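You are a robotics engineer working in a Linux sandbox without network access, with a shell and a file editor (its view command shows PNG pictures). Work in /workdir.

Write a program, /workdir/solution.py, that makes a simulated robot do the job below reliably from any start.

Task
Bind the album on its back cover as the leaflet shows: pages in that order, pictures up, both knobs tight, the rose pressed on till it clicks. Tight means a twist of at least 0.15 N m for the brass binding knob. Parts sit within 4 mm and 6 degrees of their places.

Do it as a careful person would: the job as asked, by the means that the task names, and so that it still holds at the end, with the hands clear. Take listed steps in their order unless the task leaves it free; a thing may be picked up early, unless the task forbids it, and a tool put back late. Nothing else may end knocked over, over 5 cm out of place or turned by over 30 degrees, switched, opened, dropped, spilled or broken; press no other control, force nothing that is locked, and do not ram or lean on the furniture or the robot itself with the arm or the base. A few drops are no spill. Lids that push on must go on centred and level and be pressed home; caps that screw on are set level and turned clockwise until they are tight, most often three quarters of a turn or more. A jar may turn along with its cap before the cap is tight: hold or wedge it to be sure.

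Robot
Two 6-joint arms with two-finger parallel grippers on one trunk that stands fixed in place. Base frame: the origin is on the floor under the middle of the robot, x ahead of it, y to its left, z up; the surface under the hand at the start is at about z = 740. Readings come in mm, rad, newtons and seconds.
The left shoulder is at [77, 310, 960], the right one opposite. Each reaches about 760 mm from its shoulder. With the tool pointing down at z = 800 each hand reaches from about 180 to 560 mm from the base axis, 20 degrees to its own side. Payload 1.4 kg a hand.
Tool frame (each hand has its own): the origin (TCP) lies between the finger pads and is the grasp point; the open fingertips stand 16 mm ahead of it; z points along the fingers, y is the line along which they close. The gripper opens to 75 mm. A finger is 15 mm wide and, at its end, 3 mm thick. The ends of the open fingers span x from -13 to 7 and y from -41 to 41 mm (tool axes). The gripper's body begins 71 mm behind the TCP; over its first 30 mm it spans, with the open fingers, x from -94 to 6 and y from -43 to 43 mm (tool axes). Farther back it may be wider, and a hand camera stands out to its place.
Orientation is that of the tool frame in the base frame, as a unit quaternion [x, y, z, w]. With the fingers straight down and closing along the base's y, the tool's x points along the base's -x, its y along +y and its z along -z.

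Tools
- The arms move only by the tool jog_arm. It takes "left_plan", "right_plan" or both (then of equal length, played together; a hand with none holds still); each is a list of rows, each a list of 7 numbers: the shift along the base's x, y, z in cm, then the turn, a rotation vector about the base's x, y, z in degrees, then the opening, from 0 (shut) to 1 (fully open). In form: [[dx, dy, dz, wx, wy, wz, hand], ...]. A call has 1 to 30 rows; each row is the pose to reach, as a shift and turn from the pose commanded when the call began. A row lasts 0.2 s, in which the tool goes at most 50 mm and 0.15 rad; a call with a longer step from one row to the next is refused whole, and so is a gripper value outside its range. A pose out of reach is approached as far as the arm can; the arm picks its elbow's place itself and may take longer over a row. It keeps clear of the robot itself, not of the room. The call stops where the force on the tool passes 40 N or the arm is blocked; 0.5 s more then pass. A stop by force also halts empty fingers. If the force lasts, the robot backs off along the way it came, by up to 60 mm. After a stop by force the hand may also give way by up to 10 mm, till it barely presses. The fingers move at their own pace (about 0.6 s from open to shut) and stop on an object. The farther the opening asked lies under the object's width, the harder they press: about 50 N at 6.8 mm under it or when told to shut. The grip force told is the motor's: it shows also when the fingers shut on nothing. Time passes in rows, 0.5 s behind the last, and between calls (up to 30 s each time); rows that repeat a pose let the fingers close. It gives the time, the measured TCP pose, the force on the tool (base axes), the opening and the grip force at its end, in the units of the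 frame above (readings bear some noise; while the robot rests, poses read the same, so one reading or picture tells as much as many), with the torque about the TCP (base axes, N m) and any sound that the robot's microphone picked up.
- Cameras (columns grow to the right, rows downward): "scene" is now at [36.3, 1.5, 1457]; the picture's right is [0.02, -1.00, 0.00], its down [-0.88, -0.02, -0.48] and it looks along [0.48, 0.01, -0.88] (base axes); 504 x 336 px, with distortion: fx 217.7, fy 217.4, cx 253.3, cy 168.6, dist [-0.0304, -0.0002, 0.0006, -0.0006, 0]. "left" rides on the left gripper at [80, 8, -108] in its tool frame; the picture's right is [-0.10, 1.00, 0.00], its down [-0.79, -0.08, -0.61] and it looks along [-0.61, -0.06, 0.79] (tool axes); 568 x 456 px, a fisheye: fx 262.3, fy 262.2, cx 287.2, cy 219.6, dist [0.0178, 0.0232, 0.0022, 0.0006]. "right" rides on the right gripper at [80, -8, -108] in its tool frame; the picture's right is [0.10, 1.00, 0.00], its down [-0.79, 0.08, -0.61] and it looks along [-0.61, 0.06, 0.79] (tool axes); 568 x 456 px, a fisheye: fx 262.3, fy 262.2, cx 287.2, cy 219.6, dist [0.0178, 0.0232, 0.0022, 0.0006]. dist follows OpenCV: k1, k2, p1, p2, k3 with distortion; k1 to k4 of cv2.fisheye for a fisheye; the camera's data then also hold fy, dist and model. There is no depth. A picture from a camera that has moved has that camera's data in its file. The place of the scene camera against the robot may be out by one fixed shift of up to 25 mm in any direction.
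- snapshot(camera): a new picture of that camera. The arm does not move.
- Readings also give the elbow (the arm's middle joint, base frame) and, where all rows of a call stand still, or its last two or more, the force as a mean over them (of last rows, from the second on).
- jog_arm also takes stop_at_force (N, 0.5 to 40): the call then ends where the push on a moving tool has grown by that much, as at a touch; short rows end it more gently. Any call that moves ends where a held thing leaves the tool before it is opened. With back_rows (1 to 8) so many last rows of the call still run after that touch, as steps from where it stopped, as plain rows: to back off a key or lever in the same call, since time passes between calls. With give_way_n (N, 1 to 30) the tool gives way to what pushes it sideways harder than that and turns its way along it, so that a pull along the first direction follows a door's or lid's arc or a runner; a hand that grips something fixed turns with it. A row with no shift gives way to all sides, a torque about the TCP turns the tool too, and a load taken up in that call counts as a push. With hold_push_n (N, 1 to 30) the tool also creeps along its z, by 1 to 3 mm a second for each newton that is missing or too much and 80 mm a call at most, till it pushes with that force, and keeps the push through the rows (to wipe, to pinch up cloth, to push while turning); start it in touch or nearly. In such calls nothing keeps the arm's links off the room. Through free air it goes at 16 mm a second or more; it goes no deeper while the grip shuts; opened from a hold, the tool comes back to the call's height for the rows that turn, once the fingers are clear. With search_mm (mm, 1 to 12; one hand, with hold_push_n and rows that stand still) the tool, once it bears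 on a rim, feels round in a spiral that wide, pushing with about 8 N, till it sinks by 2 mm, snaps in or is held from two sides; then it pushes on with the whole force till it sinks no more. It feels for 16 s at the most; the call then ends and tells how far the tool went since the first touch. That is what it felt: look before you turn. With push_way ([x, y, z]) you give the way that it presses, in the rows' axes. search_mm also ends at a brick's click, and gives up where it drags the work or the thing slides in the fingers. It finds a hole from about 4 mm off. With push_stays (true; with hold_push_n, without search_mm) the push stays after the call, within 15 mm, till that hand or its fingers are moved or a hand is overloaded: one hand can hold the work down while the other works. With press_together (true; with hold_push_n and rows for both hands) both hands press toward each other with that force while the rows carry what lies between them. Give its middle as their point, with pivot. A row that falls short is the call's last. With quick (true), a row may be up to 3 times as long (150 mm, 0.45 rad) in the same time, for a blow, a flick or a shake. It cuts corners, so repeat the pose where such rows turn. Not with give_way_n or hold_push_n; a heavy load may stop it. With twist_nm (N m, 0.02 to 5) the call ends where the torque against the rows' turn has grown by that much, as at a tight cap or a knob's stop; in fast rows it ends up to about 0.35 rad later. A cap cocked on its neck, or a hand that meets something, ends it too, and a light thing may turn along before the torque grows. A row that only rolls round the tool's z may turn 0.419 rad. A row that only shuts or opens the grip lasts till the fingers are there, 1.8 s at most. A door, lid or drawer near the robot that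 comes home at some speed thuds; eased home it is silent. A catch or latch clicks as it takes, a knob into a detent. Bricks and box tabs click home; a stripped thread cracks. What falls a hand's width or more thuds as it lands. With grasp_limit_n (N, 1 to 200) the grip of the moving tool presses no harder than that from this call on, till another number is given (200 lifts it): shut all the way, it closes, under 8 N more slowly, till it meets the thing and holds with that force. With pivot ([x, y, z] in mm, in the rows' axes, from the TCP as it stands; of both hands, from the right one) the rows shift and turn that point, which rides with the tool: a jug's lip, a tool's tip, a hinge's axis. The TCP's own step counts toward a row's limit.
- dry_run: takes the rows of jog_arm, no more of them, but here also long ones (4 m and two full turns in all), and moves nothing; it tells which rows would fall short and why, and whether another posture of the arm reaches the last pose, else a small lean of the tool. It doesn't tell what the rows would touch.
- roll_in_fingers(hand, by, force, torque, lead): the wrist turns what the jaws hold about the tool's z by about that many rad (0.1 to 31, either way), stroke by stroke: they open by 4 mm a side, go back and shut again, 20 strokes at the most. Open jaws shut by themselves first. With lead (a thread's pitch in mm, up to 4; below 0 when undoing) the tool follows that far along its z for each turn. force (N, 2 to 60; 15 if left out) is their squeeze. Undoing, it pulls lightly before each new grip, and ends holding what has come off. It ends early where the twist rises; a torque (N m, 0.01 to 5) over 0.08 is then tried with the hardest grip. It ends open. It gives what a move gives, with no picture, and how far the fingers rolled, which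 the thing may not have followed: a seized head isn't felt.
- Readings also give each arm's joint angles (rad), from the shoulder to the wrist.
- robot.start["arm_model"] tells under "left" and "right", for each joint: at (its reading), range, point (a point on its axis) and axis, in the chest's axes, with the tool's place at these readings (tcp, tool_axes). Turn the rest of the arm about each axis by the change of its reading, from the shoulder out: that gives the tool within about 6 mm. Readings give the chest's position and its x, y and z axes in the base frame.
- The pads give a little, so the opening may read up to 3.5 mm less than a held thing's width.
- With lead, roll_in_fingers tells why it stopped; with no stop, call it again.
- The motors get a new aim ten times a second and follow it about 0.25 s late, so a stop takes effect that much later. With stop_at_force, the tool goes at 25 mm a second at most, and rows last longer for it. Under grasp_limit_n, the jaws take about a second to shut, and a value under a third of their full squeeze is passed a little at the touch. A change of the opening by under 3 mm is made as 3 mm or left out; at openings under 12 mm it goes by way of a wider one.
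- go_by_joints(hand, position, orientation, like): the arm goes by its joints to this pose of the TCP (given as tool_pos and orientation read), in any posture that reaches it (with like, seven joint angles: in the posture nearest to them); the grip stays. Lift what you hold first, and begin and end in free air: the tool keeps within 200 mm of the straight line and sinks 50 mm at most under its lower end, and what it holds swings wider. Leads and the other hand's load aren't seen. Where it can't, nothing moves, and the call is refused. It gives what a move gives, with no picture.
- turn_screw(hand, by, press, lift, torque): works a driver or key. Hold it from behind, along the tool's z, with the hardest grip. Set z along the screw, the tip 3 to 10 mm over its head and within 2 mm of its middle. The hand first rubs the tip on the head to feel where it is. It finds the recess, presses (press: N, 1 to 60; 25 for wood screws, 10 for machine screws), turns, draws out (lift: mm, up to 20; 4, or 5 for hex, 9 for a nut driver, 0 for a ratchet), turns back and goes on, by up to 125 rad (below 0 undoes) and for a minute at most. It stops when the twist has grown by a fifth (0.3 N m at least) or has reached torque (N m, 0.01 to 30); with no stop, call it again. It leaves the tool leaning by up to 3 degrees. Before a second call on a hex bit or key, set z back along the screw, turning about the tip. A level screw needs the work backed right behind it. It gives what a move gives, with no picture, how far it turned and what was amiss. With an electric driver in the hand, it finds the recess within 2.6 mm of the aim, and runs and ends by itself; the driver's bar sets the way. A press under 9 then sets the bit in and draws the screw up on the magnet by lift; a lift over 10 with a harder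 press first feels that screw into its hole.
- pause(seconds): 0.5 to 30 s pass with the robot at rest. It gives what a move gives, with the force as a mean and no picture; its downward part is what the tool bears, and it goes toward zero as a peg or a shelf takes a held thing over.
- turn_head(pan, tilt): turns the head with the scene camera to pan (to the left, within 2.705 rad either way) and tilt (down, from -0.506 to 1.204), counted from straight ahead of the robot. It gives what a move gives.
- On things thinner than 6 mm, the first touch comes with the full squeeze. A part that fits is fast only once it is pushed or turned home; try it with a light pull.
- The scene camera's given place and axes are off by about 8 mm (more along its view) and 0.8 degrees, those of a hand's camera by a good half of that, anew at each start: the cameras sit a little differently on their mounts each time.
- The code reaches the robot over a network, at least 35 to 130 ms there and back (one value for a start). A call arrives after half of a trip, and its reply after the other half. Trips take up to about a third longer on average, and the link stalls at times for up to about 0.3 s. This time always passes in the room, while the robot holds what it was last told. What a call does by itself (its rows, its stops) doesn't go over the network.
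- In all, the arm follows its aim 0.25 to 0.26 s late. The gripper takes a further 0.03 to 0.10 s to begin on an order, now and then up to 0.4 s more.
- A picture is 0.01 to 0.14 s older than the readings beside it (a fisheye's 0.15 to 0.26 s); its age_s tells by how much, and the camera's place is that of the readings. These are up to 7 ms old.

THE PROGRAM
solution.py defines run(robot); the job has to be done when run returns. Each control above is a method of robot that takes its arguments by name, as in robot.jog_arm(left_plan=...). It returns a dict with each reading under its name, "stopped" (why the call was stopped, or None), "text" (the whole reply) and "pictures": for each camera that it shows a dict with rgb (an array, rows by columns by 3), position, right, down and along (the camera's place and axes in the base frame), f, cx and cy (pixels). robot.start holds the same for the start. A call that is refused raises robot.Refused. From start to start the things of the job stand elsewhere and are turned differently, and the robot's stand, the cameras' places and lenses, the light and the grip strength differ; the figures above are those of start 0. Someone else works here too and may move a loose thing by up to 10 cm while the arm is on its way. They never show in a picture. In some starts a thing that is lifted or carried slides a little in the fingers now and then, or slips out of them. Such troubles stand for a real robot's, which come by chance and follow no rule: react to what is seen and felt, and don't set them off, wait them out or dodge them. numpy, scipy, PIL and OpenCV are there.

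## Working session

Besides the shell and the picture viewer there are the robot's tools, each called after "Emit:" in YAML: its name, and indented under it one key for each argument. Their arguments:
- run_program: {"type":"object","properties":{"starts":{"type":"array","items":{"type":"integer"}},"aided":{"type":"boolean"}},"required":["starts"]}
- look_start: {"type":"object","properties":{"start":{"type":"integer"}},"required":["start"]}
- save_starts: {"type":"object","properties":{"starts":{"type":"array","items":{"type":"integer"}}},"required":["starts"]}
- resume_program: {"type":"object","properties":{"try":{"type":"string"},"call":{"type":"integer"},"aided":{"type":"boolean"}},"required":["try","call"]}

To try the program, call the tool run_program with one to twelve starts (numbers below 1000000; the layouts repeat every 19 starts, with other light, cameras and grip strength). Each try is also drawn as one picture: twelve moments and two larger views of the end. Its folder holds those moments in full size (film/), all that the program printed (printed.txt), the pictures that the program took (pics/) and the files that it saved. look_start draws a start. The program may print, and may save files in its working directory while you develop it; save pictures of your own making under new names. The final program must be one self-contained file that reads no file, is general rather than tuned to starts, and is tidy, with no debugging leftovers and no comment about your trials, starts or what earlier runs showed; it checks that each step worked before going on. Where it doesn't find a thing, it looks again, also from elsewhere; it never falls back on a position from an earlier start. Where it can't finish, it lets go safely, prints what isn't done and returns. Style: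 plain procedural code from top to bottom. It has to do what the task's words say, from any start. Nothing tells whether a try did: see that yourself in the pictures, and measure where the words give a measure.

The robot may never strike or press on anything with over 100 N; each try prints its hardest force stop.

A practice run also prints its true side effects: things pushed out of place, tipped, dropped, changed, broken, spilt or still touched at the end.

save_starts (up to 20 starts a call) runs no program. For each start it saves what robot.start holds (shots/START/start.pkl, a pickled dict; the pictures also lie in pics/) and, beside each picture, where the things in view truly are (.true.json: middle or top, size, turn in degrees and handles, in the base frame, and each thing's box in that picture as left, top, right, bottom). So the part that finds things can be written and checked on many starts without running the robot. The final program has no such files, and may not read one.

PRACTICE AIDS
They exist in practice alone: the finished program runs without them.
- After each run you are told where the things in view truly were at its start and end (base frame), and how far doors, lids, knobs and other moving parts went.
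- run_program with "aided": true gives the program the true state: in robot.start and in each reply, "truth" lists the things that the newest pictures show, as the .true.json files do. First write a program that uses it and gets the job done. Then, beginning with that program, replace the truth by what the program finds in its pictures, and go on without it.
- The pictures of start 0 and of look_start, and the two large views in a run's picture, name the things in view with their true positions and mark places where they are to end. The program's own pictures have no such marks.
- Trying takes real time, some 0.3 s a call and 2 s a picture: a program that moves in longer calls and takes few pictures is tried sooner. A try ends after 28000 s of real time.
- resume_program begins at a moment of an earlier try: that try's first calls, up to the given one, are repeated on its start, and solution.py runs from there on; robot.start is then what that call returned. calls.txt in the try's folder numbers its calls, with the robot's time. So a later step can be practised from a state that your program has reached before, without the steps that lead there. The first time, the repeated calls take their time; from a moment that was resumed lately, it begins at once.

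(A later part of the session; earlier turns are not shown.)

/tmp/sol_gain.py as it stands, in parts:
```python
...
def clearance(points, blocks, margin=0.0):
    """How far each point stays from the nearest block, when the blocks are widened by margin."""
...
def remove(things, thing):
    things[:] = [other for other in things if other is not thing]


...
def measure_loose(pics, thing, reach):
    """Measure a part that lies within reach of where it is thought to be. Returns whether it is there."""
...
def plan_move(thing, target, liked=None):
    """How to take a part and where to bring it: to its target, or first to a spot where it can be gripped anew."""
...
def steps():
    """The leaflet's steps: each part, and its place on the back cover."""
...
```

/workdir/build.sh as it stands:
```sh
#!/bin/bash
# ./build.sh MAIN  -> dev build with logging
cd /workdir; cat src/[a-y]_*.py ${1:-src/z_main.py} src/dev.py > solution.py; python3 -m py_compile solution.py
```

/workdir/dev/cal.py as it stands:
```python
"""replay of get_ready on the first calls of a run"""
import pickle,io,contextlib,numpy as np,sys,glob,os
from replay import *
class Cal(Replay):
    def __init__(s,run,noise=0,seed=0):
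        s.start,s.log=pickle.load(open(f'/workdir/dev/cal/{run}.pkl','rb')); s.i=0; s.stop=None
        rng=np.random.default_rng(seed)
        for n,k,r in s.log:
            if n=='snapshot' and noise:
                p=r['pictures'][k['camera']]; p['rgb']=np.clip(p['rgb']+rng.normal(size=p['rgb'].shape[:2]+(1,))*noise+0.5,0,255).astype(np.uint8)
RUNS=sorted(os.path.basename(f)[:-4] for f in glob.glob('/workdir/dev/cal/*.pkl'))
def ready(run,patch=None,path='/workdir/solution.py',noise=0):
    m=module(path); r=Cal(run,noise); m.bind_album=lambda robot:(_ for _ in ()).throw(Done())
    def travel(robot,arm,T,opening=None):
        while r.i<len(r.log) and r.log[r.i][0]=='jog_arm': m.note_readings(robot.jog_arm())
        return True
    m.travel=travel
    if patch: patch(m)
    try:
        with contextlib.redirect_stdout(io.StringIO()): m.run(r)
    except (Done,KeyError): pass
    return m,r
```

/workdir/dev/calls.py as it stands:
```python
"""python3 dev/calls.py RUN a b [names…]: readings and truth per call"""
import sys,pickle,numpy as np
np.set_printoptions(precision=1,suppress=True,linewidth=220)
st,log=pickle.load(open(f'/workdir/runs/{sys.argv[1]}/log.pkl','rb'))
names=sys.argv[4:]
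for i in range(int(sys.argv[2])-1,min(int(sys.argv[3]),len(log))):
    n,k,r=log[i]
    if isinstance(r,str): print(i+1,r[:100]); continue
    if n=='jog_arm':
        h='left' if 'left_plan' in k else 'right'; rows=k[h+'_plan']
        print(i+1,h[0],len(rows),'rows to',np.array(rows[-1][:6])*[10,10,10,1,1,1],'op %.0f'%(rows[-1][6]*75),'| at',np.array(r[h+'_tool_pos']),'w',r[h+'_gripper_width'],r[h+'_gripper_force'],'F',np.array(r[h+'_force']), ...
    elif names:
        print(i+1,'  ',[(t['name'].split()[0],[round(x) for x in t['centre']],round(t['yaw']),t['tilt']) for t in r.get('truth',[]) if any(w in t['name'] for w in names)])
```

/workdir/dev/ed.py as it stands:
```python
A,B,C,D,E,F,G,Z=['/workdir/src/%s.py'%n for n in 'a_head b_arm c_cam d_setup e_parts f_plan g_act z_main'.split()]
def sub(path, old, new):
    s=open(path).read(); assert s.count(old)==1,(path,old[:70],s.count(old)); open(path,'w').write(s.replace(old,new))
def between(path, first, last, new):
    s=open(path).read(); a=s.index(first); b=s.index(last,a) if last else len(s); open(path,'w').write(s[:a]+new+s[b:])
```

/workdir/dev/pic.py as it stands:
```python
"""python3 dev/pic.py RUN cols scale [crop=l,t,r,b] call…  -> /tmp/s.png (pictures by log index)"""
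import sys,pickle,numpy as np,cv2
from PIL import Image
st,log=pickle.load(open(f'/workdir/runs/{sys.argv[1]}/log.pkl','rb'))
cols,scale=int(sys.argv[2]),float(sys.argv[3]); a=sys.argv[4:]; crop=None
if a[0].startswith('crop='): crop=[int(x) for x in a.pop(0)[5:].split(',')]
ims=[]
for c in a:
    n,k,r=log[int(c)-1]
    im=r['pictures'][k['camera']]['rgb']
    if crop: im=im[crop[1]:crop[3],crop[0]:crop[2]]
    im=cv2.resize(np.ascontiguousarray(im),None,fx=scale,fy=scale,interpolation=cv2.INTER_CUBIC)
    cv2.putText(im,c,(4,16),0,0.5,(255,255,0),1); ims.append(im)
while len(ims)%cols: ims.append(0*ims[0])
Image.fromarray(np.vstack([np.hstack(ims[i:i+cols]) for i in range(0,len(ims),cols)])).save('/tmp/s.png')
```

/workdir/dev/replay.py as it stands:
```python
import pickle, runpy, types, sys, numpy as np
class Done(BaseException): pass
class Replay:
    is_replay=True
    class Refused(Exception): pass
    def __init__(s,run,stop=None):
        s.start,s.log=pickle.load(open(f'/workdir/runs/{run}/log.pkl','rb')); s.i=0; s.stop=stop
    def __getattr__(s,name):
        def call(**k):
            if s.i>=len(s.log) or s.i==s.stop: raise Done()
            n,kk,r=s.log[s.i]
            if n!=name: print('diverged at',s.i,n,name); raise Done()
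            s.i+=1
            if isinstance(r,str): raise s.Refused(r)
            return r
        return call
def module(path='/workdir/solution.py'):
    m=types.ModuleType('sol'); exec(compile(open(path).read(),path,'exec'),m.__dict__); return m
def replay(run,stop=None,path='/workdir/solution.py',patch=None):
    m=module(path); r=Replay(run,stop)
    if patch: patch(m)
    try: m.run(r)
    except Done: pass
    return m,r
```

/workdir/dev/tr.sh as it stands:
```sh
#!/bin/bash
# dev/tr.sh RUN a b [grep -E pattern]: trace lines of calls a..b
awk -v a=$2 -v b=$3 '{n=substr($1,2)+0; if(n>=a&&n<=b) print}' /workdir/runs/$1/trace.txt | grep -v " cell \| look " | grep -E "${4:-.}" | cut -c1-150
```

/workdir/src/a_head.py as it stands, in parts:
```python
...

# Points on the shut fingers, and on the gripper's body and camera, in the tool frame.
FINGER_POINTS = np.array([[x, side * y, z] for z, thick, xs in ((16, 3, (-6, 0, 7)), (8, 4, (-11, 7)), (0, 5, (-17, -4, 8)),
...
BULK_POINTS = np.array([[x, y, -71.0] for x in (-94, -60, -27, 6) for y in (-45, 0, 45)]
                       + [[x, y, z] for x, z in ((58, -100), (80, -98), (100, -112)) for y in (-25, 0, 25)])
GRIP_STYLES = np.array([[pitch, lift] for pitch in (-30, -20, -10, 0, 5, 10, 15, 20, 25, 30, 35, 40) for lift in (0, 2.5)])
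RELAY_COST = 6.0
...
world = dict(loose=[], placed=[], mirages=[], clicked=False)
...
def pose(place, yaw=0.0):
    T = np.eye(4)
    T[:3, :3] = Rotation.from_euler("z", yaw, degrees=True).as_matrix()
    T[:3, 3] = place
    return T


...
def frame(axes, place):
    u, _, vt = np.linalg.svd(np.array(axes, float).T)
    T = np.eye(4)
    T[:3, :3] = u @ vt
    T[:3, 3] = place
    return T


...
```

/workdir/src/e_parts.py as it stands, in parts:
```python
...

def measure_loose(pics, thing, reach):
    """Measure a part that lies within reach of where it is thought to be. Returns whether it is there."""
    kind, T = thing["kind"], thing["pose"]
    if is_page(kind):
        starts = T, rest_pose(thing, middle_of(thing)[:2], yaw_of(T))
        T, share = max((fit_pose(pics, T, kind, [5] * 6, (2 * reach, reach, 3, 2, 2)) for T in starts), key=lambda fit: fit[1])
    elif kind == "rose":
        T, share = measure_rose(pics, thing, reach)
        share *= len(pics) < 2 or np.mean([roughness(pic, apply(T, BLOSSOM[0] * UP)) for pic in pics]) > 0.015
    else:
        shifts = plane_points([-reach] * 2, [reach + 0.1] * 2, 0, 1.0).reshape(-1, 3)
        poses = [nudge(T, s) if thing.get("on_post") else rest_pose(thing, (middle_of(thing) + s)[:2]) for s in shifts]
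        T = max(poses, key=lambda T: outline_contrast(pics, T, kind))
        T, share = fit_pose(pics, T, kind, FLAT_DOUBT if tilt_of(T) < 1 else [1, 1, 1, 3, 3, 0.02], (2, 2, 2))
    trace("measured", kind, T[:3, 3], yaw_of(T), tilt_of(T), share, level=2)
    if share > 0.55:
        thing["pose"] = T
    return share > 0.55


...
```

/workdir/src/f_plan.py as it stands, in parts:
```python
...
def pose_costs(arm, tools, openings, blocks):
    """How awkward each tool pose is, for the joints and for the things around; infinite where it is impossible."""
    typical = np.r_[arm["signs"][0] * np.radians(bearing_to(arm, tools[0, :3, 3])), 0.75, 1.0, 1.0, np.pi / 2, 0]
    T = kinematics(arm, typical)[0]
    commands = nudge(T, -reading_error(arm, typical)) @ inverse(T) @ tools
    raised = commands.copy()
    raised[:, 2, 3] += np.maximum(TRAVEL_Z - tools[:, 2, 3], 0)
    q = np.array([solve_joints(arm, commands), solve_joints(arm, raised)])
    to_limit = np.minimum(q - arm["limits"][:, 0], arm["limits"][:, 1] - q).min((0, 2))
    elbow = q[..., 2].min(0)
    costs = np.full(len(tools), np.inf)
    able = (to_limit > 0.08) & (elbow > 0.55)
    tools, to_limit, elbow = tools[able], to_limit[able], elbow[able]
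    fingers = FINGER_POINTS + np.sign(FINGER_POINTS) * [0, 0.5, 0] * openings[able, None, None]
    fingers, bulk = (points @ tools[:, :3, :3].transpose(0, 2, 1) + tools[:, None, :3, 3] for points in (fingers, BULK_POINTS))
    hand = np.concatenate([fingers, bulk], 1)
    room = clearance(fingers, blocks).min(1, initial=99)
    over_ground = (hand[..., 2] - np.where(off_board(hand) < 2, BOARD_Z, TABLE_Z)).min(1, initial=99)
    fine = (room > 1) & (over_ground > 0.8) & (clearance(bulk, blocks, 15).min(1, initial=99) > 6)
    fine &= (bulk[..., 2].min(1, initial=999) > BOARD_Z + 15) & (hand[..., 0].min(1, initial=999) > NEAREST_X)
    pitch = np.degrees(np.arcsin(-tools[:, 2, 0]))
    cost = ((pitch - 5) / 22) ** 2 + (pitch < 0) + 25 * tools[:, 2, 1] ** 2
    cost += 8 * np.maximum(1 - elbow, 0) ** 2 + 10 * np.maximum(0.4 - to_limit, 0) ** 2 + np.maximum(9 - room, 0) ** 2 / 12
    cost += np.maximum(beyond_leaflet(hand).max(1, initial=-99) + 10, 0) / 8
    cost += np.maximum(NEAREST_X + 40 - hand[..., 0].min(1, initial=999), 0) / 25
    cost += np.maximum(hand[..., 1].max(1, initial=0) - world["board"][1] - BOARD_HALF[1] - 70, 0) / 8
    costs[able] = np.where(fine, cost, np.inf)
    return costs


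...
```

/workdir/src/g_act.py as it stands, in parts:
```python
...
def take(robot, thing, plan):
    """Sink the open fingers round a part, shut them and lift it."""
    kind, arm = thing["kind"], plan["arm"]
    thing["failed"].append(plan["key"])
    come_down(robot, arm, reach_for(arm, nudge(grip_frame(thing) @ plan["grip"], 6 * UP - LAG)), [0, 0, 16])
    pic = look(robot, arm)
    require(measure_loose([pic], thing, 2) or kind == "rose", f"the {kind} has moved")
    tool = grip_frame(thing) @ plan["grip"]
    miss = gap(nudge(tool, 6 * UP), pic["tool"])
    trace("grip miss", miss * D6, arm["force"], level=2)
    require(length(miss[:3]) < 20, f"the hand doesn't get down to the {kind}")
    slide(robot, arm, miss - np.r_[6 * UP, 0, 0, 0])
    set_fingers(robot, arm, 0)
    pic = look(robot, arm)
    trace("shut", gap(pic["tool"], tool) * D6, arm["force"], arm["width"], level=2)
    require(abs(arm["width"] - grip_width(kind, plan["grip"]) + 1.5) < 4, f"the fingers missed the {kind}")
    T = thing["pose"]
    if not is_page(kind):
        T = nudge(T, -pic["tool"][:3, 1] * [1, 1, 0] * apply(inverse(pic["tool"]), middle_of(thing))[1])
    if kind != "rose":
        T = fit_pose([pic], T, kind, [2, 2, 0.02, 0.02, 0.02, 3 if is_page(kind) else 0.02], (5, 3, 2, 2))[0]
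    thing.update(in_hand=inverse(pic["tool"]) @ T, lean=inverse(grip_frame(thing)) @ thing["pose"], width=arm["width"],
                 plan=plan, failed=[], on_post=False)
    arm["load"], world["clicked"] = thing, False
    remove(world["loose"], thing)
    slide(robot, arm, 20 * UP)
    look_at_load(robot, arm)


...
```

View /tmp/s.png

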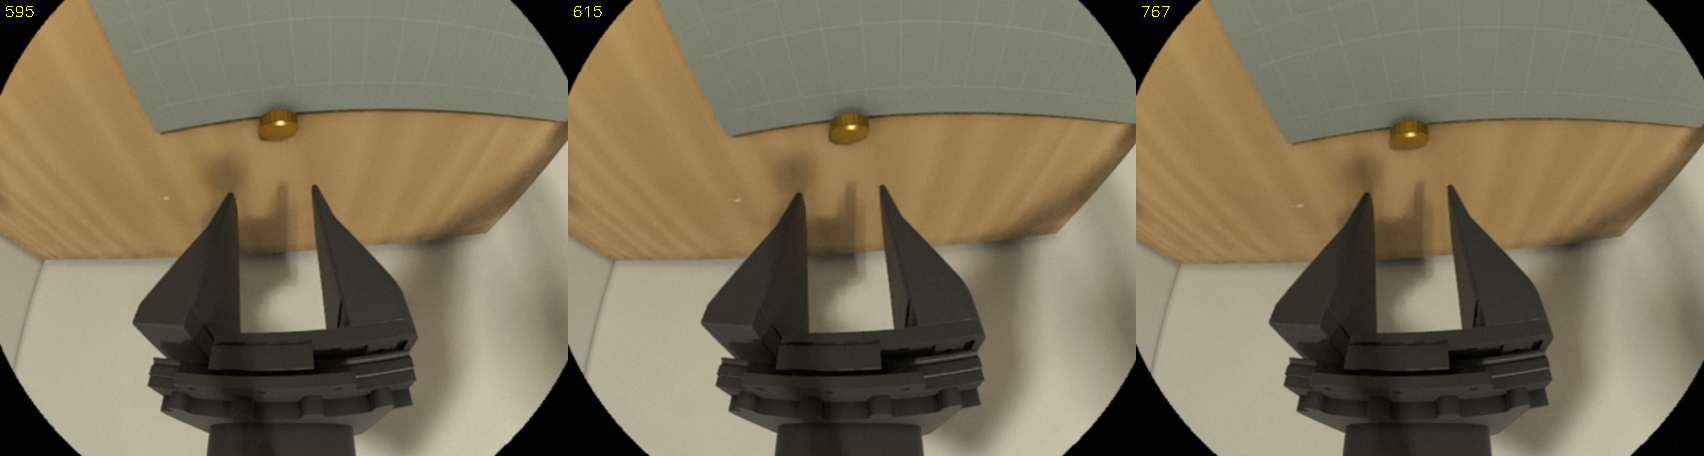

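```bash
cd /workdir; awk '{n=substr($1,2)+0; if(n>=546&&n<=566) print}' runs/032_start47/trace.txt | grep -v "cell" | cut -c1-130 | head -24; echo; dev/tr.sh 032_start50 253 318 | head -60; grep -E "^\[(2[6-9][0-9]|3[01][0-9]) .*\] look" runs/032_start50/trace.txt | cut -c1-70 | head -12
```

```text
[546 799s] STEP knob left [5. 0.] 0.28 False [479.97 169.7  748.  ]
[548 804s] look 45.29 [0.09 0.63 4.48 0.01 0.07 1.09] [0.81 0.81 0.81 0.2  0.2  0.2 ]
[548 804s] measured knob [479.54 169.52 748.  ] 0.0 0.0 0.9
[550 806s] look 40.08 [1.53 0.23 3.52 0.02 0.06 0.07] [0.82 0.82 0.81 0.2  0.2  0.2 ]
[550 806s] measured knob [479.74 170.07 748.  ] -0.0 0.0 0.54
[550 806s] SETBACK the knob has moved
[555 817s] look 41.48 [0.35 0.28 0.42 0.07 0.2  0.4 ] [0.85 0.85 0.84 0.2  0.2  0.2 ]
[558 825s] look 43.75 [0.15 1.   2.47 0.22 0.01 0.05] [0.84 0.84 0.84 0.2  0.2  0.2 ]
[561 835s] look 45.52 [0.67 0.84 0.04 0.15 0.24 0.38] [0.86 0.87 0.84 0.2  0.2  0.2 ]
[561 835s] album [-0.09  1.06] -0.53 0.82
[561 835s] cover [ 0.32  0.87 -0.75 -0.07 -0.17 -2.  ] 0.86
[561 835s] STEP knob left [5. 0.] 0.31 False [479.54 169.52 748.  ]
[564 844s] look 44.35 [0.6  1.28 4.69 0.05 0.2  0.04] [0.82 0.82 0.81 0.2  0.2  0.2 ]
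[564 844s] measured knob [479.69 169.96 748.  ] -0.0 0.0 0.85
[566 847s] look 17.29 [2.19 2.46 2.36 0.52 0.21 0.4 ] [0.82 0.82 0.82 0.2  0.2  0.2 ]
[566 847s] measured knob [481.   170.35 748.  ] 0.0 0.0 0.54
[566 847s] SETBACK the knob has moved

[253 322s] is at ring [-0.05 -0.11  0.   -0.    0.    0.  ] 0.83
[253 322s] album [ 1.24 -0.93] 0.41 0.66
[253 322s] STEP ring left [15.  0.] 0.95 False [544.22 275.11 748.  ]
[255 325s] measured ring [544.87 275.24 748.  ] 0.0 0.0 0.98
[257 327s] measured ring [544.93 274.89 748.  ] 0.0 0.0 0.97
[257 327s] grip miss [-0.44  2.06  0.33 -0.54  0.47 -0.19] [ 0.8 -1.1  0.5]
[260 329s] shut [-0.15  1.55 -0.22 -0.09 -0.1   0.18] [-1.13  0.05  0.5 ] 15.7
[262 331s] load ring [ 0.2   0.44 -0.05  0.06  0.03 -0.02] 0.82 0.49 True
[264 334s] load ring [ 0.12  0.21 -0.03  0.05  0.07 -0.01] 0.82 0.25 True
[266 336s] load ring [ 0.14 -0.27 -0.04 -0.02  0.01  0.01] 0.95 0.3 True
[266 336s] miss [-1.08  1.92 -0.79] 0.71 [ 0.   0.6 -0.6]
[268 339s] load ring [ 0.15  0.01 -0.04  0.03 -0.   -0.01] 0.95 0.16 True
[268 339s] miss [0.49 0.34 1.36] 0.36 [0.7 0.3 0.9]
[270 340s] load ring [ 0.27 -0.05 -0.08  0.   -0.06 -0.  ] 0.76 0.29 True
[270 340s] peck 0 44.46 [-0.77 -0.22] -0.0 0.31 [-0.8 -0.3 -0.3]
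[272 341s] load ring [ 0.08 -0.07 -0.02 -0.01  0.02  0.  ] 0.79 0.1 True
[272 341s] peck 1 41.69 [-0.2  -0.15] -0.0 0.29 [-0.6  0.2  4.5]
[274 343s] load ring [ 0.09 -0.12 -0.03 -0.01  0.02  0.  ] 0.93 0.15 True
[274 343s] peck 1 41.67 [0.72 0.18] -0.0 0.2 [-0.9 -0.1  5.2]
[276 345s] load ring [ 0.21 -0.11 -0.06  0.   -0.06 -0.  ] 0.85 0.25 True
[276 345s] peck 1 41.69 [-0.39  0.24] -0.0 0.23 [-1.3  0.3  3.4]
[278 346s] load ring [ 0.18 -0.12 -0.05 -0.02 -0.05  0.  ] 0.78 0.23 True
[278 346s] peck 1 41.62 [-0.64  0.28] -0.0 0.3 [-0.7 -0.2  5. ]
[280 348s] load ring [ 0.09 -0.03 -0.03  0.01 -0.02 -0.  ] 0.79 0.1 True
[280 348s] peck 1 41.58 [-0.52  0.43] -0.0 0.47 [-1.6  0.2  4.7]
[282 350s] load ring [ 0.06 -0.   -0.02  0.02  0.   -0.01] 0.77 0.06 True
[282 350s] peck 1 41.54 [-0.6   0.46] -0.0 0.35 [-0.6 -0.1  4.2]
[284 352s] load ring [ 0.1  -0.03 -0.03  0.03 -0.05 -0.01] 0.77 0.11 True
[284 352s] peck 1 41.6 [-0.69  0.38] -0.0 0.31 [0.3 1.2 4. ]
[286 353s] load ring [ 0.02  0.01 -0.01  0.02 -0.01 -0.  ] 0.9 0.02 True
[286 353s] peck 1 41.53 [-0.55  0.53] -0.0 0.49 [-1.2  1.3  4.7]
[288 355s] load ring [ 0.09 -0.23 -0.03 -0.01 -0.04  0.  ] 0.74 0.25 True
[288 355s] peck 1 41.44 [-0.48  0.15] -0.0 0.6 [-2.1  0.8  2.3]
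[290 357s] load ring [-0.03 -0.06  0.    0.   -0.01 -0.  ] 0.85 0.07 True
[290 357s] peck 1 41.48 [-0.49  0.17] -0.0 0.6 [-1.5  0.5  5. ]
[292 358s] load ring [ 0.06 -0.03 -0.02  0.02 -0.03 -0.01] 0.72 0.07 True
[292 358s] peck 1 41.48 [-0.64  0.07] -0.0 0.83 [-0.1  1.   5.9]
[294 360s] load ring [ 0.04  0.04 -0.01  0.02 -0.03 -0.01] 0.69 0.06 True
[294 360s] peck 1 41.45 [-0.46  0.2 ] -0.0 0.91 [-1.8  0.7  5.2]
[296 362s] load ring [ 0.07 -0.04 -0.03  0.01 -0.06 -0.  ] 0.85 0.08 True
[296 362s] peck 1 41.49 [-0.23  0.02] -0.0 0.89 [-1.4  0.4  5.6]
[298 364s] load ring [-0.02 -0.07 -0.    0.02 -0.06 -0.01] 0.82 0.07 True
[298 364s] peck 1 41.46 [-0.02  0.09] -0.0 0.79 [-1.1  1.3  3.8]
[300 366s] load ring [-0.07 -0.01  0.01  0.03 -0.03 -0.01] 0.79 0.07 True
[300 366s] peck 1 41.45 [-0.44 -0.15] -0.0 0.92 [-2.   1.8  3.4]
[302 367s] load ring [-0.11 -0.04  0.02  0.02 -0.03 -0.01] 0.82 0.12 True
[302 367s] peck 1 41.43 [-0.13 -0.1 ] -0.0 1.11 [-0.7  0.3  4.4]
[304 369s] load ring [-0.09 -0.13  0.02 -0.   -0.02  0.  ] 0.88 0.15 True
[304 369s] peck 1 41.36 [-0.31 -0.35] -0.0 1.27 [-0.8  1.5  5.7]
[306 371s] load ring [-0.01 -0.03 -0.    0.03 -0.07 -0.01] 0.77 0.03 True
[306 371s] peck 1 41.3 [-0.36 -0.19] -0.0 1.17 [-2.2  1.5  5.1]
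[308 373s] load ring [-0.13 -0.13  0.03  0.02 -0.03 -0.01] 0.87 0.19 True
[308 373s] peck 1 41.37 [-0.15 -0.22] -0.0 1.15 [-0.7  0.8  2.6]
[310 374s] load ring [-0.1  -0.11  0.02  0.02 -0.06 -0.01] 0.82 0.15 True
[310 374s] peck 1 41.32 [ 0.28 -0.02] -0.0 1.14 [-1.5  0.9  3.2]
[312 376s] load ring [-0.17 -0.1   0.04 -0.01 -0.03  0.  ] 0.88 0.2 True
[312 376s] peck 1 41.28 [ 0.11 -0.16] -0.0 1.11 [-1.3 -0.3  4.8]
[314 378s] load ring [-0.11 -0.07  0.02  0.   -0.06 -0.  ] 0.72 0.13 True
[314 378s] peck 1 41.26 [ 0.37 -0.06] -0.0 1.09 [-0.7 -0.2  5.3]
[316 380s] load ring [-0.09 -0.05  0.02  0.02 -0.06 -0.01] 0.79 0.11 True
[260 329s] look 33.58 [0.45 0.02 0.35 0.05 0.1  0.16] [0.84 0.84 0.84 
[262 331s] look 35.69 [0.5  0.49 2.28 0.03 0.03 0.14] [0.83 0.83 0.83 
[264 334s] look 41.78 [0.8  0.83 0.22 0.18 0.05 0.13] [0.83 0.83 0.82 
[266 336s] look 44.75 [1.24 1.17 0.28 0.12 0.01 0.2 ] [0.83 0.83 0.82 
[268 339s] look 46.18 [0.25 0.07 0.31 0.03 0.05 0.  ] [0.82 0.82 0.82 
[270 340s] look 43.6 [0.05 0.19 0.09 0.01 0.05 0.02] [0.82 0.82 0.82 0
[272 341s] look 43.97 [0.17 0.18 0.34 0.05 0.05 0.03] [0.82 0.82 0.82 
[274 343s] look 43.13 [0.12 0.23 0.01 0.01 0.04 0.  ] [0.82 0.82 0.82 
[276 345s] look 46.38 [0.14 0.04 0.08 0.03 0.02 0.01] [0.82 0.82 0.82 
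[278 346s] look 46.79 [0.28 0.53 0.   0.01 0.02 0.12] [0.82 0.82 0.82 
[280 348s] look 44.35 [0.02 0.19 0.17 0.03 0.02 0.04] [0.82 0.82 0.81 
[282 350s] look 43.72 [0.12 0.23 0.08 0.03 0.04 0.02] [0.82 0.82 0.81 
```

```bash
cd /workdir; dev/tr.sh 032_start50 1 400 "album|SETB" ; dev/tr.sh 032_start50 330 360 "peck|miss"; python3 dev/pic.py 032_start50 4 2.5 crop=200,110,370,260 253 270 272 284 298 312 316 318
```

```text
[33 68s] album [0.12 0.5 ] -0.12 0.92
[59 107s] album [0.8  0.77] -0.07 0.76
[82 134s] album [1.18 0.99] 0.85 0.83
[132 186s] album [1.31 0.34] -0.16 0.81
[155 210s] album [1.11 0.08] 0.26 0.98
[178 237s] album [ 0.78 -0.09] -0.31 0.93
[201 263s] album [ 1.15 -0.28] 0.07 0.88
[224 289s] album [ 0.89 -0.81] 0.55 0.88
[253 322s] album [ 1.24 -0.93] 0.41 0.66
[318 381s] SETBACK the ring doesn't go on
[330 412s] album [ 0.04 -0.59] -0.0 0.82
[353 442s] album [ 0.83 -0.46] 0.51 0.93
[375 474s] album [ 0.91 -0.04] 0.87 1.0
[394 504s] album [1.1  0.91] 0.51 0.67
[334 421s] grip miss [-1.66  0.33  1.65 -0.41  0.61 -0.1 ] [0.  0.4 1.3]
[343 433s] miss [-1.27 -0.99  0.1 ] 0.74 [-0.4 -0.8  0.4]
[345 436s] miss [ 0.3   0.2  -0.53] 0.28 [ 0.  -0.3  0.2]
[347 437s] peck 0 43.09 [-0.68  0.08] -0.0 0.44 [0.5 0.4 0.9]
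[349 438s] peck 1 36.75 [-0.02 -0.04] -0.0 0.36 [ 0.3 -0.1  0.4]
[358 455s] grip miss [-0.22  1.19  1.56 -0.01 -0.24  0.43] [-0.9  1.  -0.1]
```

View /tmp/s.png

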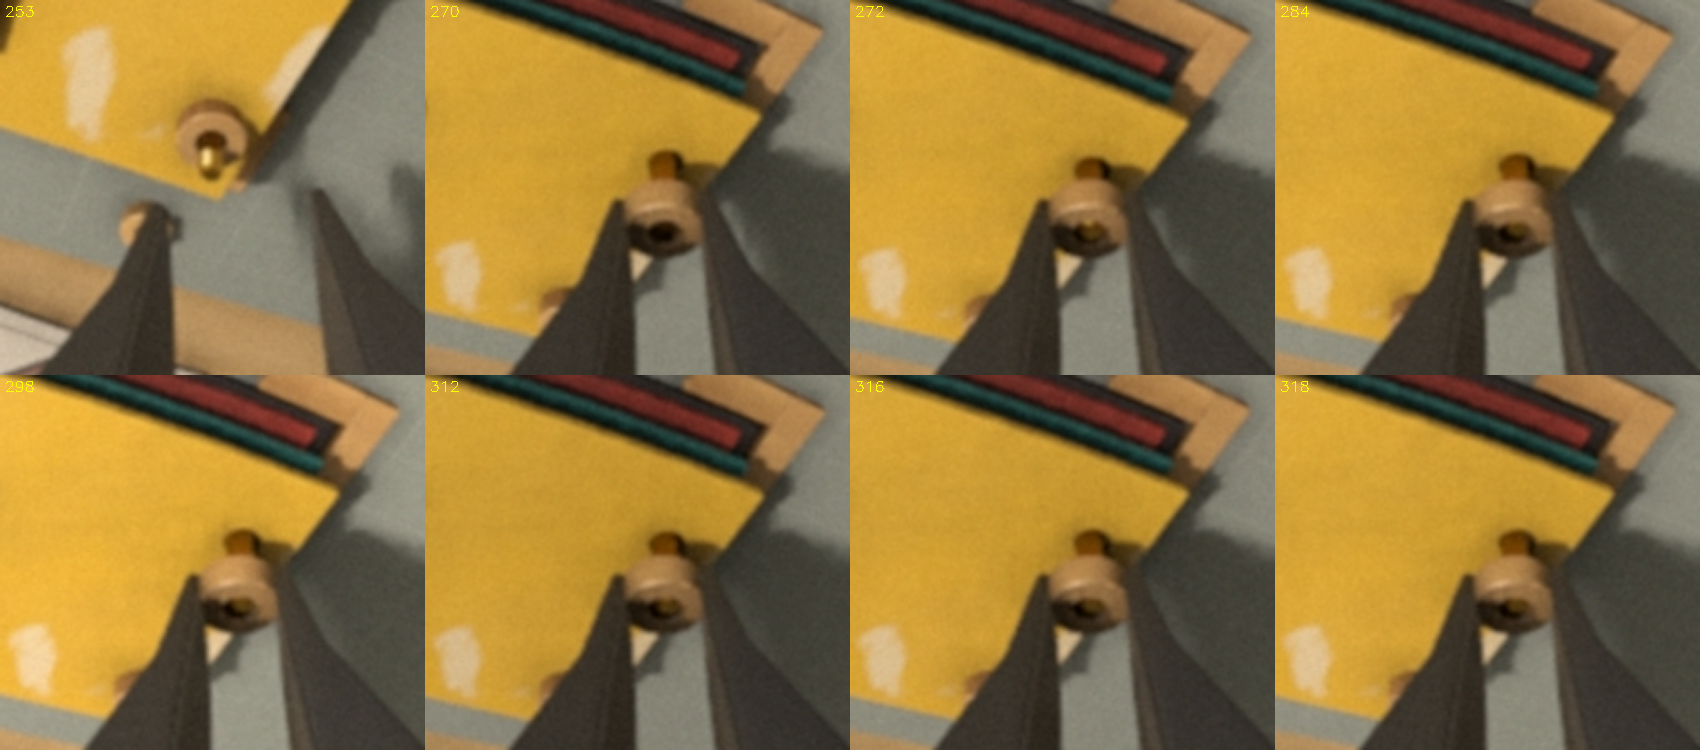

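```bash
cd /workdir; python3 dev/pic.py 032_start47 4 2.5 crop=200,110,370,260 548 550 564 566; cp /tmp/s.png /tmp/s1.png; dev/tr.sh 032_start51 482 600 "STEP|SETB|load|shut|peck|miss|taken" | head -50; python3 dev/calls.py 032_start51 528 560 knob | cut -c1-200
```

```text
[482 790s] STEP knob left [25.  0.] 11.53 False [636.   385.99 740.  ]
[486 798s] grip miss [-2.39  2.89 -0.44 -0.09  1.02  0.06] [ 0.4 -0.6  0.6]
[489 800s] shut [ 0.87 -0.37 -1.14  0.08 -0.45  0.11] [ 0.6  -0.26  0.35] 23.2
[491 802s] load knob [-0.04 -0.05  0.01  0.02 -0.05 -0.01] 1.0 0.07 True
[493 806s] load knob [ 0.54  0.05 -0.25 -0.01 -0.01  0.  ] 0.82 0.59 True
[495 808s] load knob [ 0.87  0.4  -0.43  0.08 -0.28 -0.04] 0.91 1.05 True
[495 808s] miss [1.59 1.76 1.91] 0.52 [-0.3  0.2 -0.4]
[497 811s] load knob [ 0.77  0.58 -0.38  0.03 -0.26 -0.01] 0.77 1.04 True
[497 811s] miss [-0.71  0.26 -0.49] 0.2 [-0.6 -1.2  0.4]
[499 812s] load knob [ 0.91  0.41 -0.45  0.07 -0.32 -0.03] 0.97 1.09 True
[499 812s] peck 0 48.96 [ 0.65 -0.44] 0.0 0.37 [-0.5 -0.4  5.7]
[501 813s] load knob [ 0.85  0.41 -0.42  0.06 -0.36 -0.03] 0.97 1.03 True
[503 815s] load knob [ 2.66  0.33 -1.22  0.08 -0.2  -0.04] 0.76 2.94 True
[504 816s] taken? 3.85 3.81
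[506 817s] load knob [ 2.56  0.52 -1.22  0.07 -0.25 -0.03] 0.86 2.89 True
[506 817s] SETBACK the knob slid in the fingers
[508 819s] load knob [ 2.63  0.52 -1.25  0.07 -0.23 -0.03] 0.92 2.96 True
[510 820s] load knob [ 2.62  0.52 -1.23  0.1  -0.26 -0.05] 0.95 2.94 True
[511 822s] taken? 0.89 0.43
[513 829s] load knob [ 1.97  0.08 -0.93  0.03 -0.1  -0.01] 0.97 2.18 True
[524 853s] STEP knob left [5. 0.] 0.04 False [340.  144.5 748. ]
[528 862s] grip miss [-2.68  0.34  4.81  0.05  0.68  0.06] [-0.2 -0.2  0.5]
[531 864s] shut [ 0.2  -0.22 -1.12 -0.26 -0.19 -0.08] [ 0.35 -0.11  0.2 ] 23.3
[533 866s] load knob [ 0.11 -0.03 -0.02  0.02 -0.05 -0.  ] 0.9 0.12 True
[534 867s] SETBACK the knob slipped out of the fingers
[548 906s] STEP knob left [5. 0.] 0.03 False [334.73 149.02 748.  ]
[552 915s] grip miss [-1.47  0.33  5.26 -0.16  0.36  0.02] [-0.1  0.3  0.5]
[555 918s] shut [ 0.63 -0.14 -0.41  0.09 -0.29 -0.02] [ 0.26 -0.02  0.13] 23.8
[557 919s] load knob [ 0.07 -0.03 -0.02  0.01 -0.08 -0.  ] 0.91 0.08 True
[558 920s] SETBACK the knob slipped out of the fingers
[574 961s] STEP knob left [5. 0.] 0.04 False [332.14 150.2  748.  ]
[579 973s] grip miss [-0.89  0.78  3.7  -0.06  0.39 -0.12] [ 0.2  0.3 -1. ]
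[582 975s] shut [-0.25 -0.15 -0.68 -0.01 -0.31  0.12] [-0.53 -0.14  0.88] 23.8
[584 977s] load knob [ 0.06  0.05 -0.02  0.01 -0.07 -0.  ] 1.0 0.08 True
[586 980s] load knob [ 0.22  0.32 -0.03 -0.   -0.04  0.  ] 0.97 0.39 True
[588 983s] load knob [ 0.21  0.38 -0.03  0.03 -0.08 -0.  ] 0.9 0.43 True
[588 983s] miss [-0.61  0.21  0.66] 0.53 [-0.5 -0.7 -1.3]
[590 984s] load knob [ 0.97  0.62 -0.11  0.   -0.14  0.  ] 0.91 1.15 True
[590 984s] peck 0 46.81 [0.07 0.01] -0.0 0.54 [-1.6  0.8  3.4]
528    [('brass', [334, 133, 754], -164, 0), ('brass', [481, 164, 795], -74, 0)]
529 l 1 rows to [-2.7  0.3 -1.2  0.   0.7  0.1] op 40 | at [332.6 125.7 765.6] w 40.0 0.0 F [-0.7  0.1 -0.1] Mz 0.03   
530 l 2 rows to [0. 0. 0. 0. 0. 0.] op 0 | at [332.4 125.6 765.6] w 23.3 55.2 F [ 0.5 -0.5 -0.1] Mz 0.0   
531    [('brass', [334, 132, 754], -164, 0), ('brass', [481, 164, 795], -74, 0)]
532 l 2 rows to [ 0.  0. 20.  0.  0.  0.] op 0 | at [328.6 128.4 781.3] w 23.2 55.0 F [-0.3  0.7 -1. ] Mz 0.03   
533    [('brass', [330, 135, 769], -164, 1), ('brass', [481, 164, 795], -74, 0)]
534 l 11 rows to [ 86.   32.6  50.8   0.8  -1.3 -16.7] op 0 | at [345.7 130.9 839.5] w 0.0 42.0 F [-1.1  0.3 -0.4] Mz 0.02 stopped in row 4 (left hand): the held thing left the tool;   
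535 l 23 rows to [  57.   -16.2    4.6    9.8    0.  -117.1] op 0 | at [402.7 115.5 844.4] w 0.0 41.9 F [-0.9  0.5 -0.7] Mz 0.03   
536    [('brass', [331, 135, 754], -165, 0), ('brass', [481, 164, 795], -74, 0)]
537 l 30 rows to [ 87.1 -41.2  -0.5  -7.7   3.8 179.8] op 0 | at [488.8  72.2 845.3] w 0.0 42.4 F [-1.8 -0.3 -0.5] Mz -0.02   
538 l 2 rows to [0. 0. 0. 0. 0. 0.] op 0 | at [488.8  72.2 845.3] w 0.0 42.0 F [-0.8  0.3 -0.1] Mz -0.05   
539    [('brass', [331, 135, 754], -165, 0), ('brass', [481, 164, 795], -74, 0)]
540 l 30 rows to [-14.4 -29.4   2.   -7.4   3.9 171.5] op 0 | at [476.1  45.7 843.2] w 0.0 42.0 F [ 1.   0.5 -0.1] Mz 0.04   
541 l 4 rows to [ 1.2 -6.6  0.1  0.3 -0.2 -6.7] op 0 | at [476.4  38.4 842.8] w 0.0 42.4 F [ 1.9 -0.3  0.5] Mz 0.0   
542    [('brass', [331, 135, 754], -165, 0), ('brass', [481, 164, 795], -74, 0)]
543 l 17 rows to [-192.   126.3   -2.    -0.1    0.2   -0. ] op 0 | at [283.8 163.7 842.5] w 0.0 42.4 F [-0.3 -0.8 -0.2] Mz 0.02   
544    [('brass', [331, 135, 754], -165, 0), ('brass', [481, 164, 795], -74, 0)]
545 l 27 rows to [ 139.5 -104.3   -1.3   -5.8    3.7  149.8] op 0 | at [423.3  58.6 844.2] w 0.0 42.6 F [ 0.4 -0.1  0.5] Mz 0.01   
546    [('brass', [331, 135, 754], -165, 0), ('brass', [481, 164, 795], -74, 0)]
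547 l 27 rows to [ -49.1   14.3    2.1    5.8   -3.8 -149.8] op 0 | at [375.1  75.1 843.6] w 0.0 42.5 F [-0.3  0.   0.1] Mz 0.04   
548    [('brass', [331, 135, 754], -165, 0), ('brass', [481, 164, 795], -74, 0)]
549 l 27 rows to [-44.8  54.2 -38.2 -11.6   0.4 149.6] op 40 | at [331.  126.8 808.9] w 40.0 0.1 F [-0.4  0.3  0.5] Mz -0.03   
550    [('brass', [331, 135, 754], -165, 0), ('brass', [481, 164, 795], -74, 0)]
551 l 7 rows to [ -0.6   0.3 -41.5  -0.   -0.1  -0. ] op 40 | at [330.9 127.9 767.4] w 40.0 0.1 F [-0.1  0.3  0.5] Mz 0.01   
552    [('brass', [331, 135, 754], -165, 0), ('brass', [481, 164, 795], -74, 0)]
553 l 1 rows to [-1.5  0.3 -0.7 -0.2  0.4  0. ] op 40 | at [330.5 127.9 766.5] w 40.0 0.0 F [-0.9 -0.3  0.7] Mz 0.01   
554 l 2 rows to [0. 0. 0. 0. 0. 0.] op 0 | at [330.3 127.8 766.5] w 23.8 54.7 F [0.1 0.7 0.1] Mz 0.03   
555    [('brass', [331, 134, 754], -165, 1), ('brass', [481, 164, 795], -74, 0)]
556 l 2 rows to [ 0.  0. 20.  0.  0.  0.] op 0 | at [326.3 130.3 779.9] w 23.8 54.9 F [-1.  -0.1 -1.6] Mz 0.01   
557    [('brass', [327, 137, 767], -165, 1), ('brass', [481, 164, 795], -74, 0)]
558 l 11 rows to [ 88.7  31.4  51.6   1.3  -1.1 -17.1] op 0 | at [326.9 130.6 834.5] w 0.0 42.3 F [-1.   0.9 -1. ] Mz -0.02 stopped in row 3 (left hand): the held thing left the tool;   
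559 l 2 rows to [0. 0. 0. 0. 0. 0.] op 12 | at [326.7 130.3 834.1] w 12.0 0.1 F [ 0.1 -1.1 -0.4] Mz -0.01   
560 l 4 rows to [ 0.  0. 45.  0.  0.  0.] op 12 | at [325.3 131.2 877.8] w 12.0 0.0 F [ 0.1 -0.2 -0.5] Mz 0.01   
```

View /tmp/s1.png

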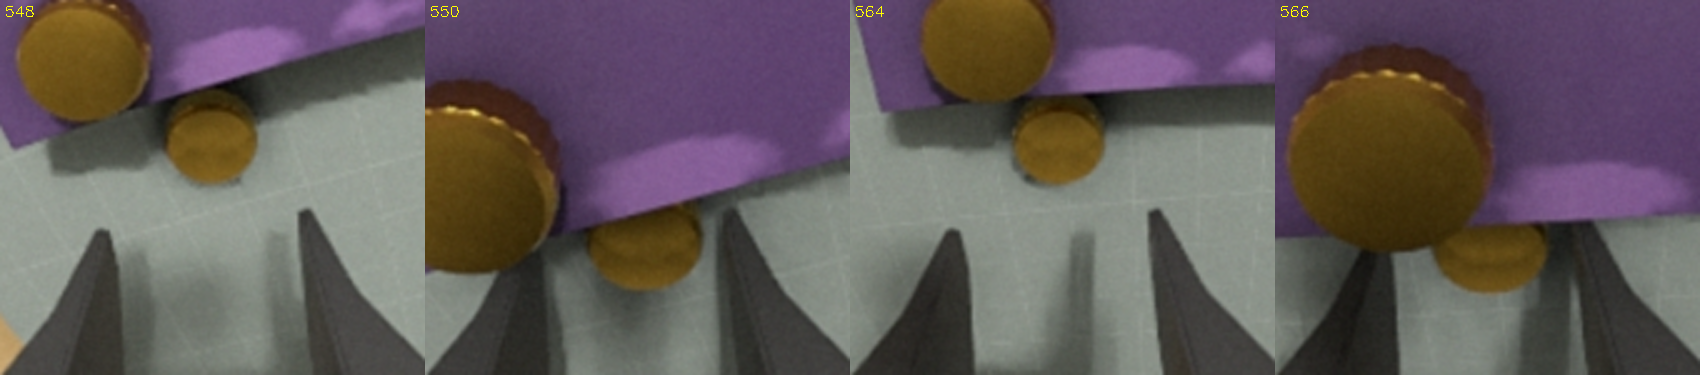

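```bash
cd /workdir/dev; cat > e1.py <<'EOF'
from ed import *
sub(A,'''# Points on the shut fingers, and on the gripper's body and camera, in the tool frame.''','''# Points on the shut fingers, on the gripper's body and camera, and on the camera's line of sight, in the tool frame.''')
sub(A,'GRIP_STYLES = ','SIGHT_POINTS = np.linspace([16, 0, -9], [48, 0, -58], 5)\nGRIP_STYLES = ')
sub(F,'''    fingers, bulk = (points @ tools[:, :3, :3].transpose(0, 2, 1) + tools[:, None, :3, 3] for points in (fingers, BULK_POINTS))
''','''    fingers, bulk, sight = (points @ tools[:, :3, :3].transpose(0, 2, 1) + tools[:, None, :3, 3]
                            for points in (fingers, BULK_POINTS, SIGHT_POINTS))
''')
sub(F,'''    cost += np.maximum(beyond_leaflet''','''    cost += np.maximum(12 - clearance(sight, blocks).min(1, initial=99), 0) / 4
    cost += np.maximum(beyond_leaflet''')
sub(E,'''def measure_loose(pics, thing, reach):''','''def measure_loose(pics, thing, reach, enough=0.55):''')
sub(E,'''    if share > 0.55:
        thing["pose"] = T
    return share > 0.55
''','''    if share > enough:
        thing["pose"] = T
    return share > enough
''')
sub(G,'measure_loose([pic], thing, 2) or kind == "rose"','measure_loose([pic], thing, 2, 0.55 if kind == "rose" else 0.45) or kind == "rose"')
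EOF
python3 e1.py; cd ..; ./build.sh; cd dev; cat > t70.py <<'EOF'
# plans for every step from the recorded survey, old and new cost
from cal import *
for run in ('032_start47','032_start62','032_start51'):
    m,r=ready(run); m.world['album']
    out=[]
    for kind,place in m.steps():
        goal=m.world['album']@m.pose(place); things=[t for t in m.world['loose'] if t['kind']==kind]
        opts=[(p,t) for t in things if (p:=m.plan_move(t,goal))]
        p,t=min(opts,key=lambda o:o[0]['cost']); out.append((kind[:4],p['arm']['hand'][0],int(p['key'][1]),int(m.GRIP_STYLES[p['key'][2]][0]),round(float(p['cost']),1)))
        m.remove(m.world['loose'],t); t['pose']=goal; m.world['placed'].append(t)
    print(run,out)
EOF
python3 t70.py; grep STEP ../runs/032_start47/trace.txt | cut -d' ' -f4-11 | tr '\n' ';' | cut -c1-900
```

```text
032_start47 [('red ', 'r', 0, 20, 4.8), ('ring', 'l', 2, 5, 0.5), ('ring', 'l', 0, 5, 0.5), ('teal', 'l', 0, 10, 3.1), ('ring', 'l', 0, 5, 0.5), ('ring', 'l', 0, 5, 0.5), ('yell', 'l', 3, 5, 3.7), ('ring', 'l', 21, 20, 1.9), ('ring', 'l', 0, 20, 4.3), ('fron', 'r', 1, 15, 4.9), ('knob', 'l', 18, 5, 0.2), ('knob', 'l', 18, 10, 0.3), ('rose', 'r', 2, 15, 0.4)]
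032_start62 [('red ', 'r', 0, 15, 3.5), ('ring', 'l', 18, 5, 0.5), ('ring', 'l', 4, 5, 0.5), ('teal', 'l', 3, 5, 3.6), ('ring', 'l', 14, 5, 0.6), ('ring', 'l', 0, 5, 0.7), ('yell', 'l', 0, 5, 3.0), ('ring', 'l', 18, 5, 0.7), ('ring', 'r', 0, 25, 2.2), ('fron', 'l', 3, 10, 3.7), ('knob', 'l', 0, 20, 2.6), ('knob', 'l', 6, 20, 7.1), ('rose', 'r', 6, 0, 6.1)]
032_start51 [('red ', 'r', 1, 20, 10.3), ('ring', 'l', 0, 5, 0.5), ('ring', 'l', 0, 5, 0.5), ('teal', 'l', 3, 5, 3.6), ('ring', 'l', 0, 5, 0.5), ('ring', 'l', 0, 5, 0.5), ('yell', 'l', 0, 5, 3.0), ('ring', 'l', 16, 5, 0.5), ('ring', 'l', 22, 15, 2.4), ('fron', 'r', 2, 5, 12.0), ('knob', 'l', 0, 5, 0.2), ('knob', 'l', 0, 25, 9.7), ('rose', 'r', 0, 20, 1.1)]
red page right [20.  0.] 4.79 False;ring left [5. 0.] 0.52 False [311.6 ;ring left [5. 0.] 0.52 False [344.64 -51.93;teal page left [10.  0.] 3.1 False;ring left [5. 0.] 0.53 False [347.09 ;ring left [5. 0.] 0.53 False [445.87 410.21;yellow page left [10.  0.] 3.7 False;yellow page left [10.  0.] 3.1 False;ring left [20.  0.] 1.76 False [539.09;ring left [20.  0.] 1.76 False [539.74;ring right [20.  0.] 1.69 False [466.09;front cover right [15.  0.] 4.82 False;knob left [5. 0.] 0.19 False [408.97 174.03;knob left [5. 0.] 0.28 False [479.97 169.7;knob left [5. 0.] 0.31 False [479.54 169.52;knob left [10.  0.] 0.21 False [479.69;rose right [15.  0.] 0.42 False [;
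```

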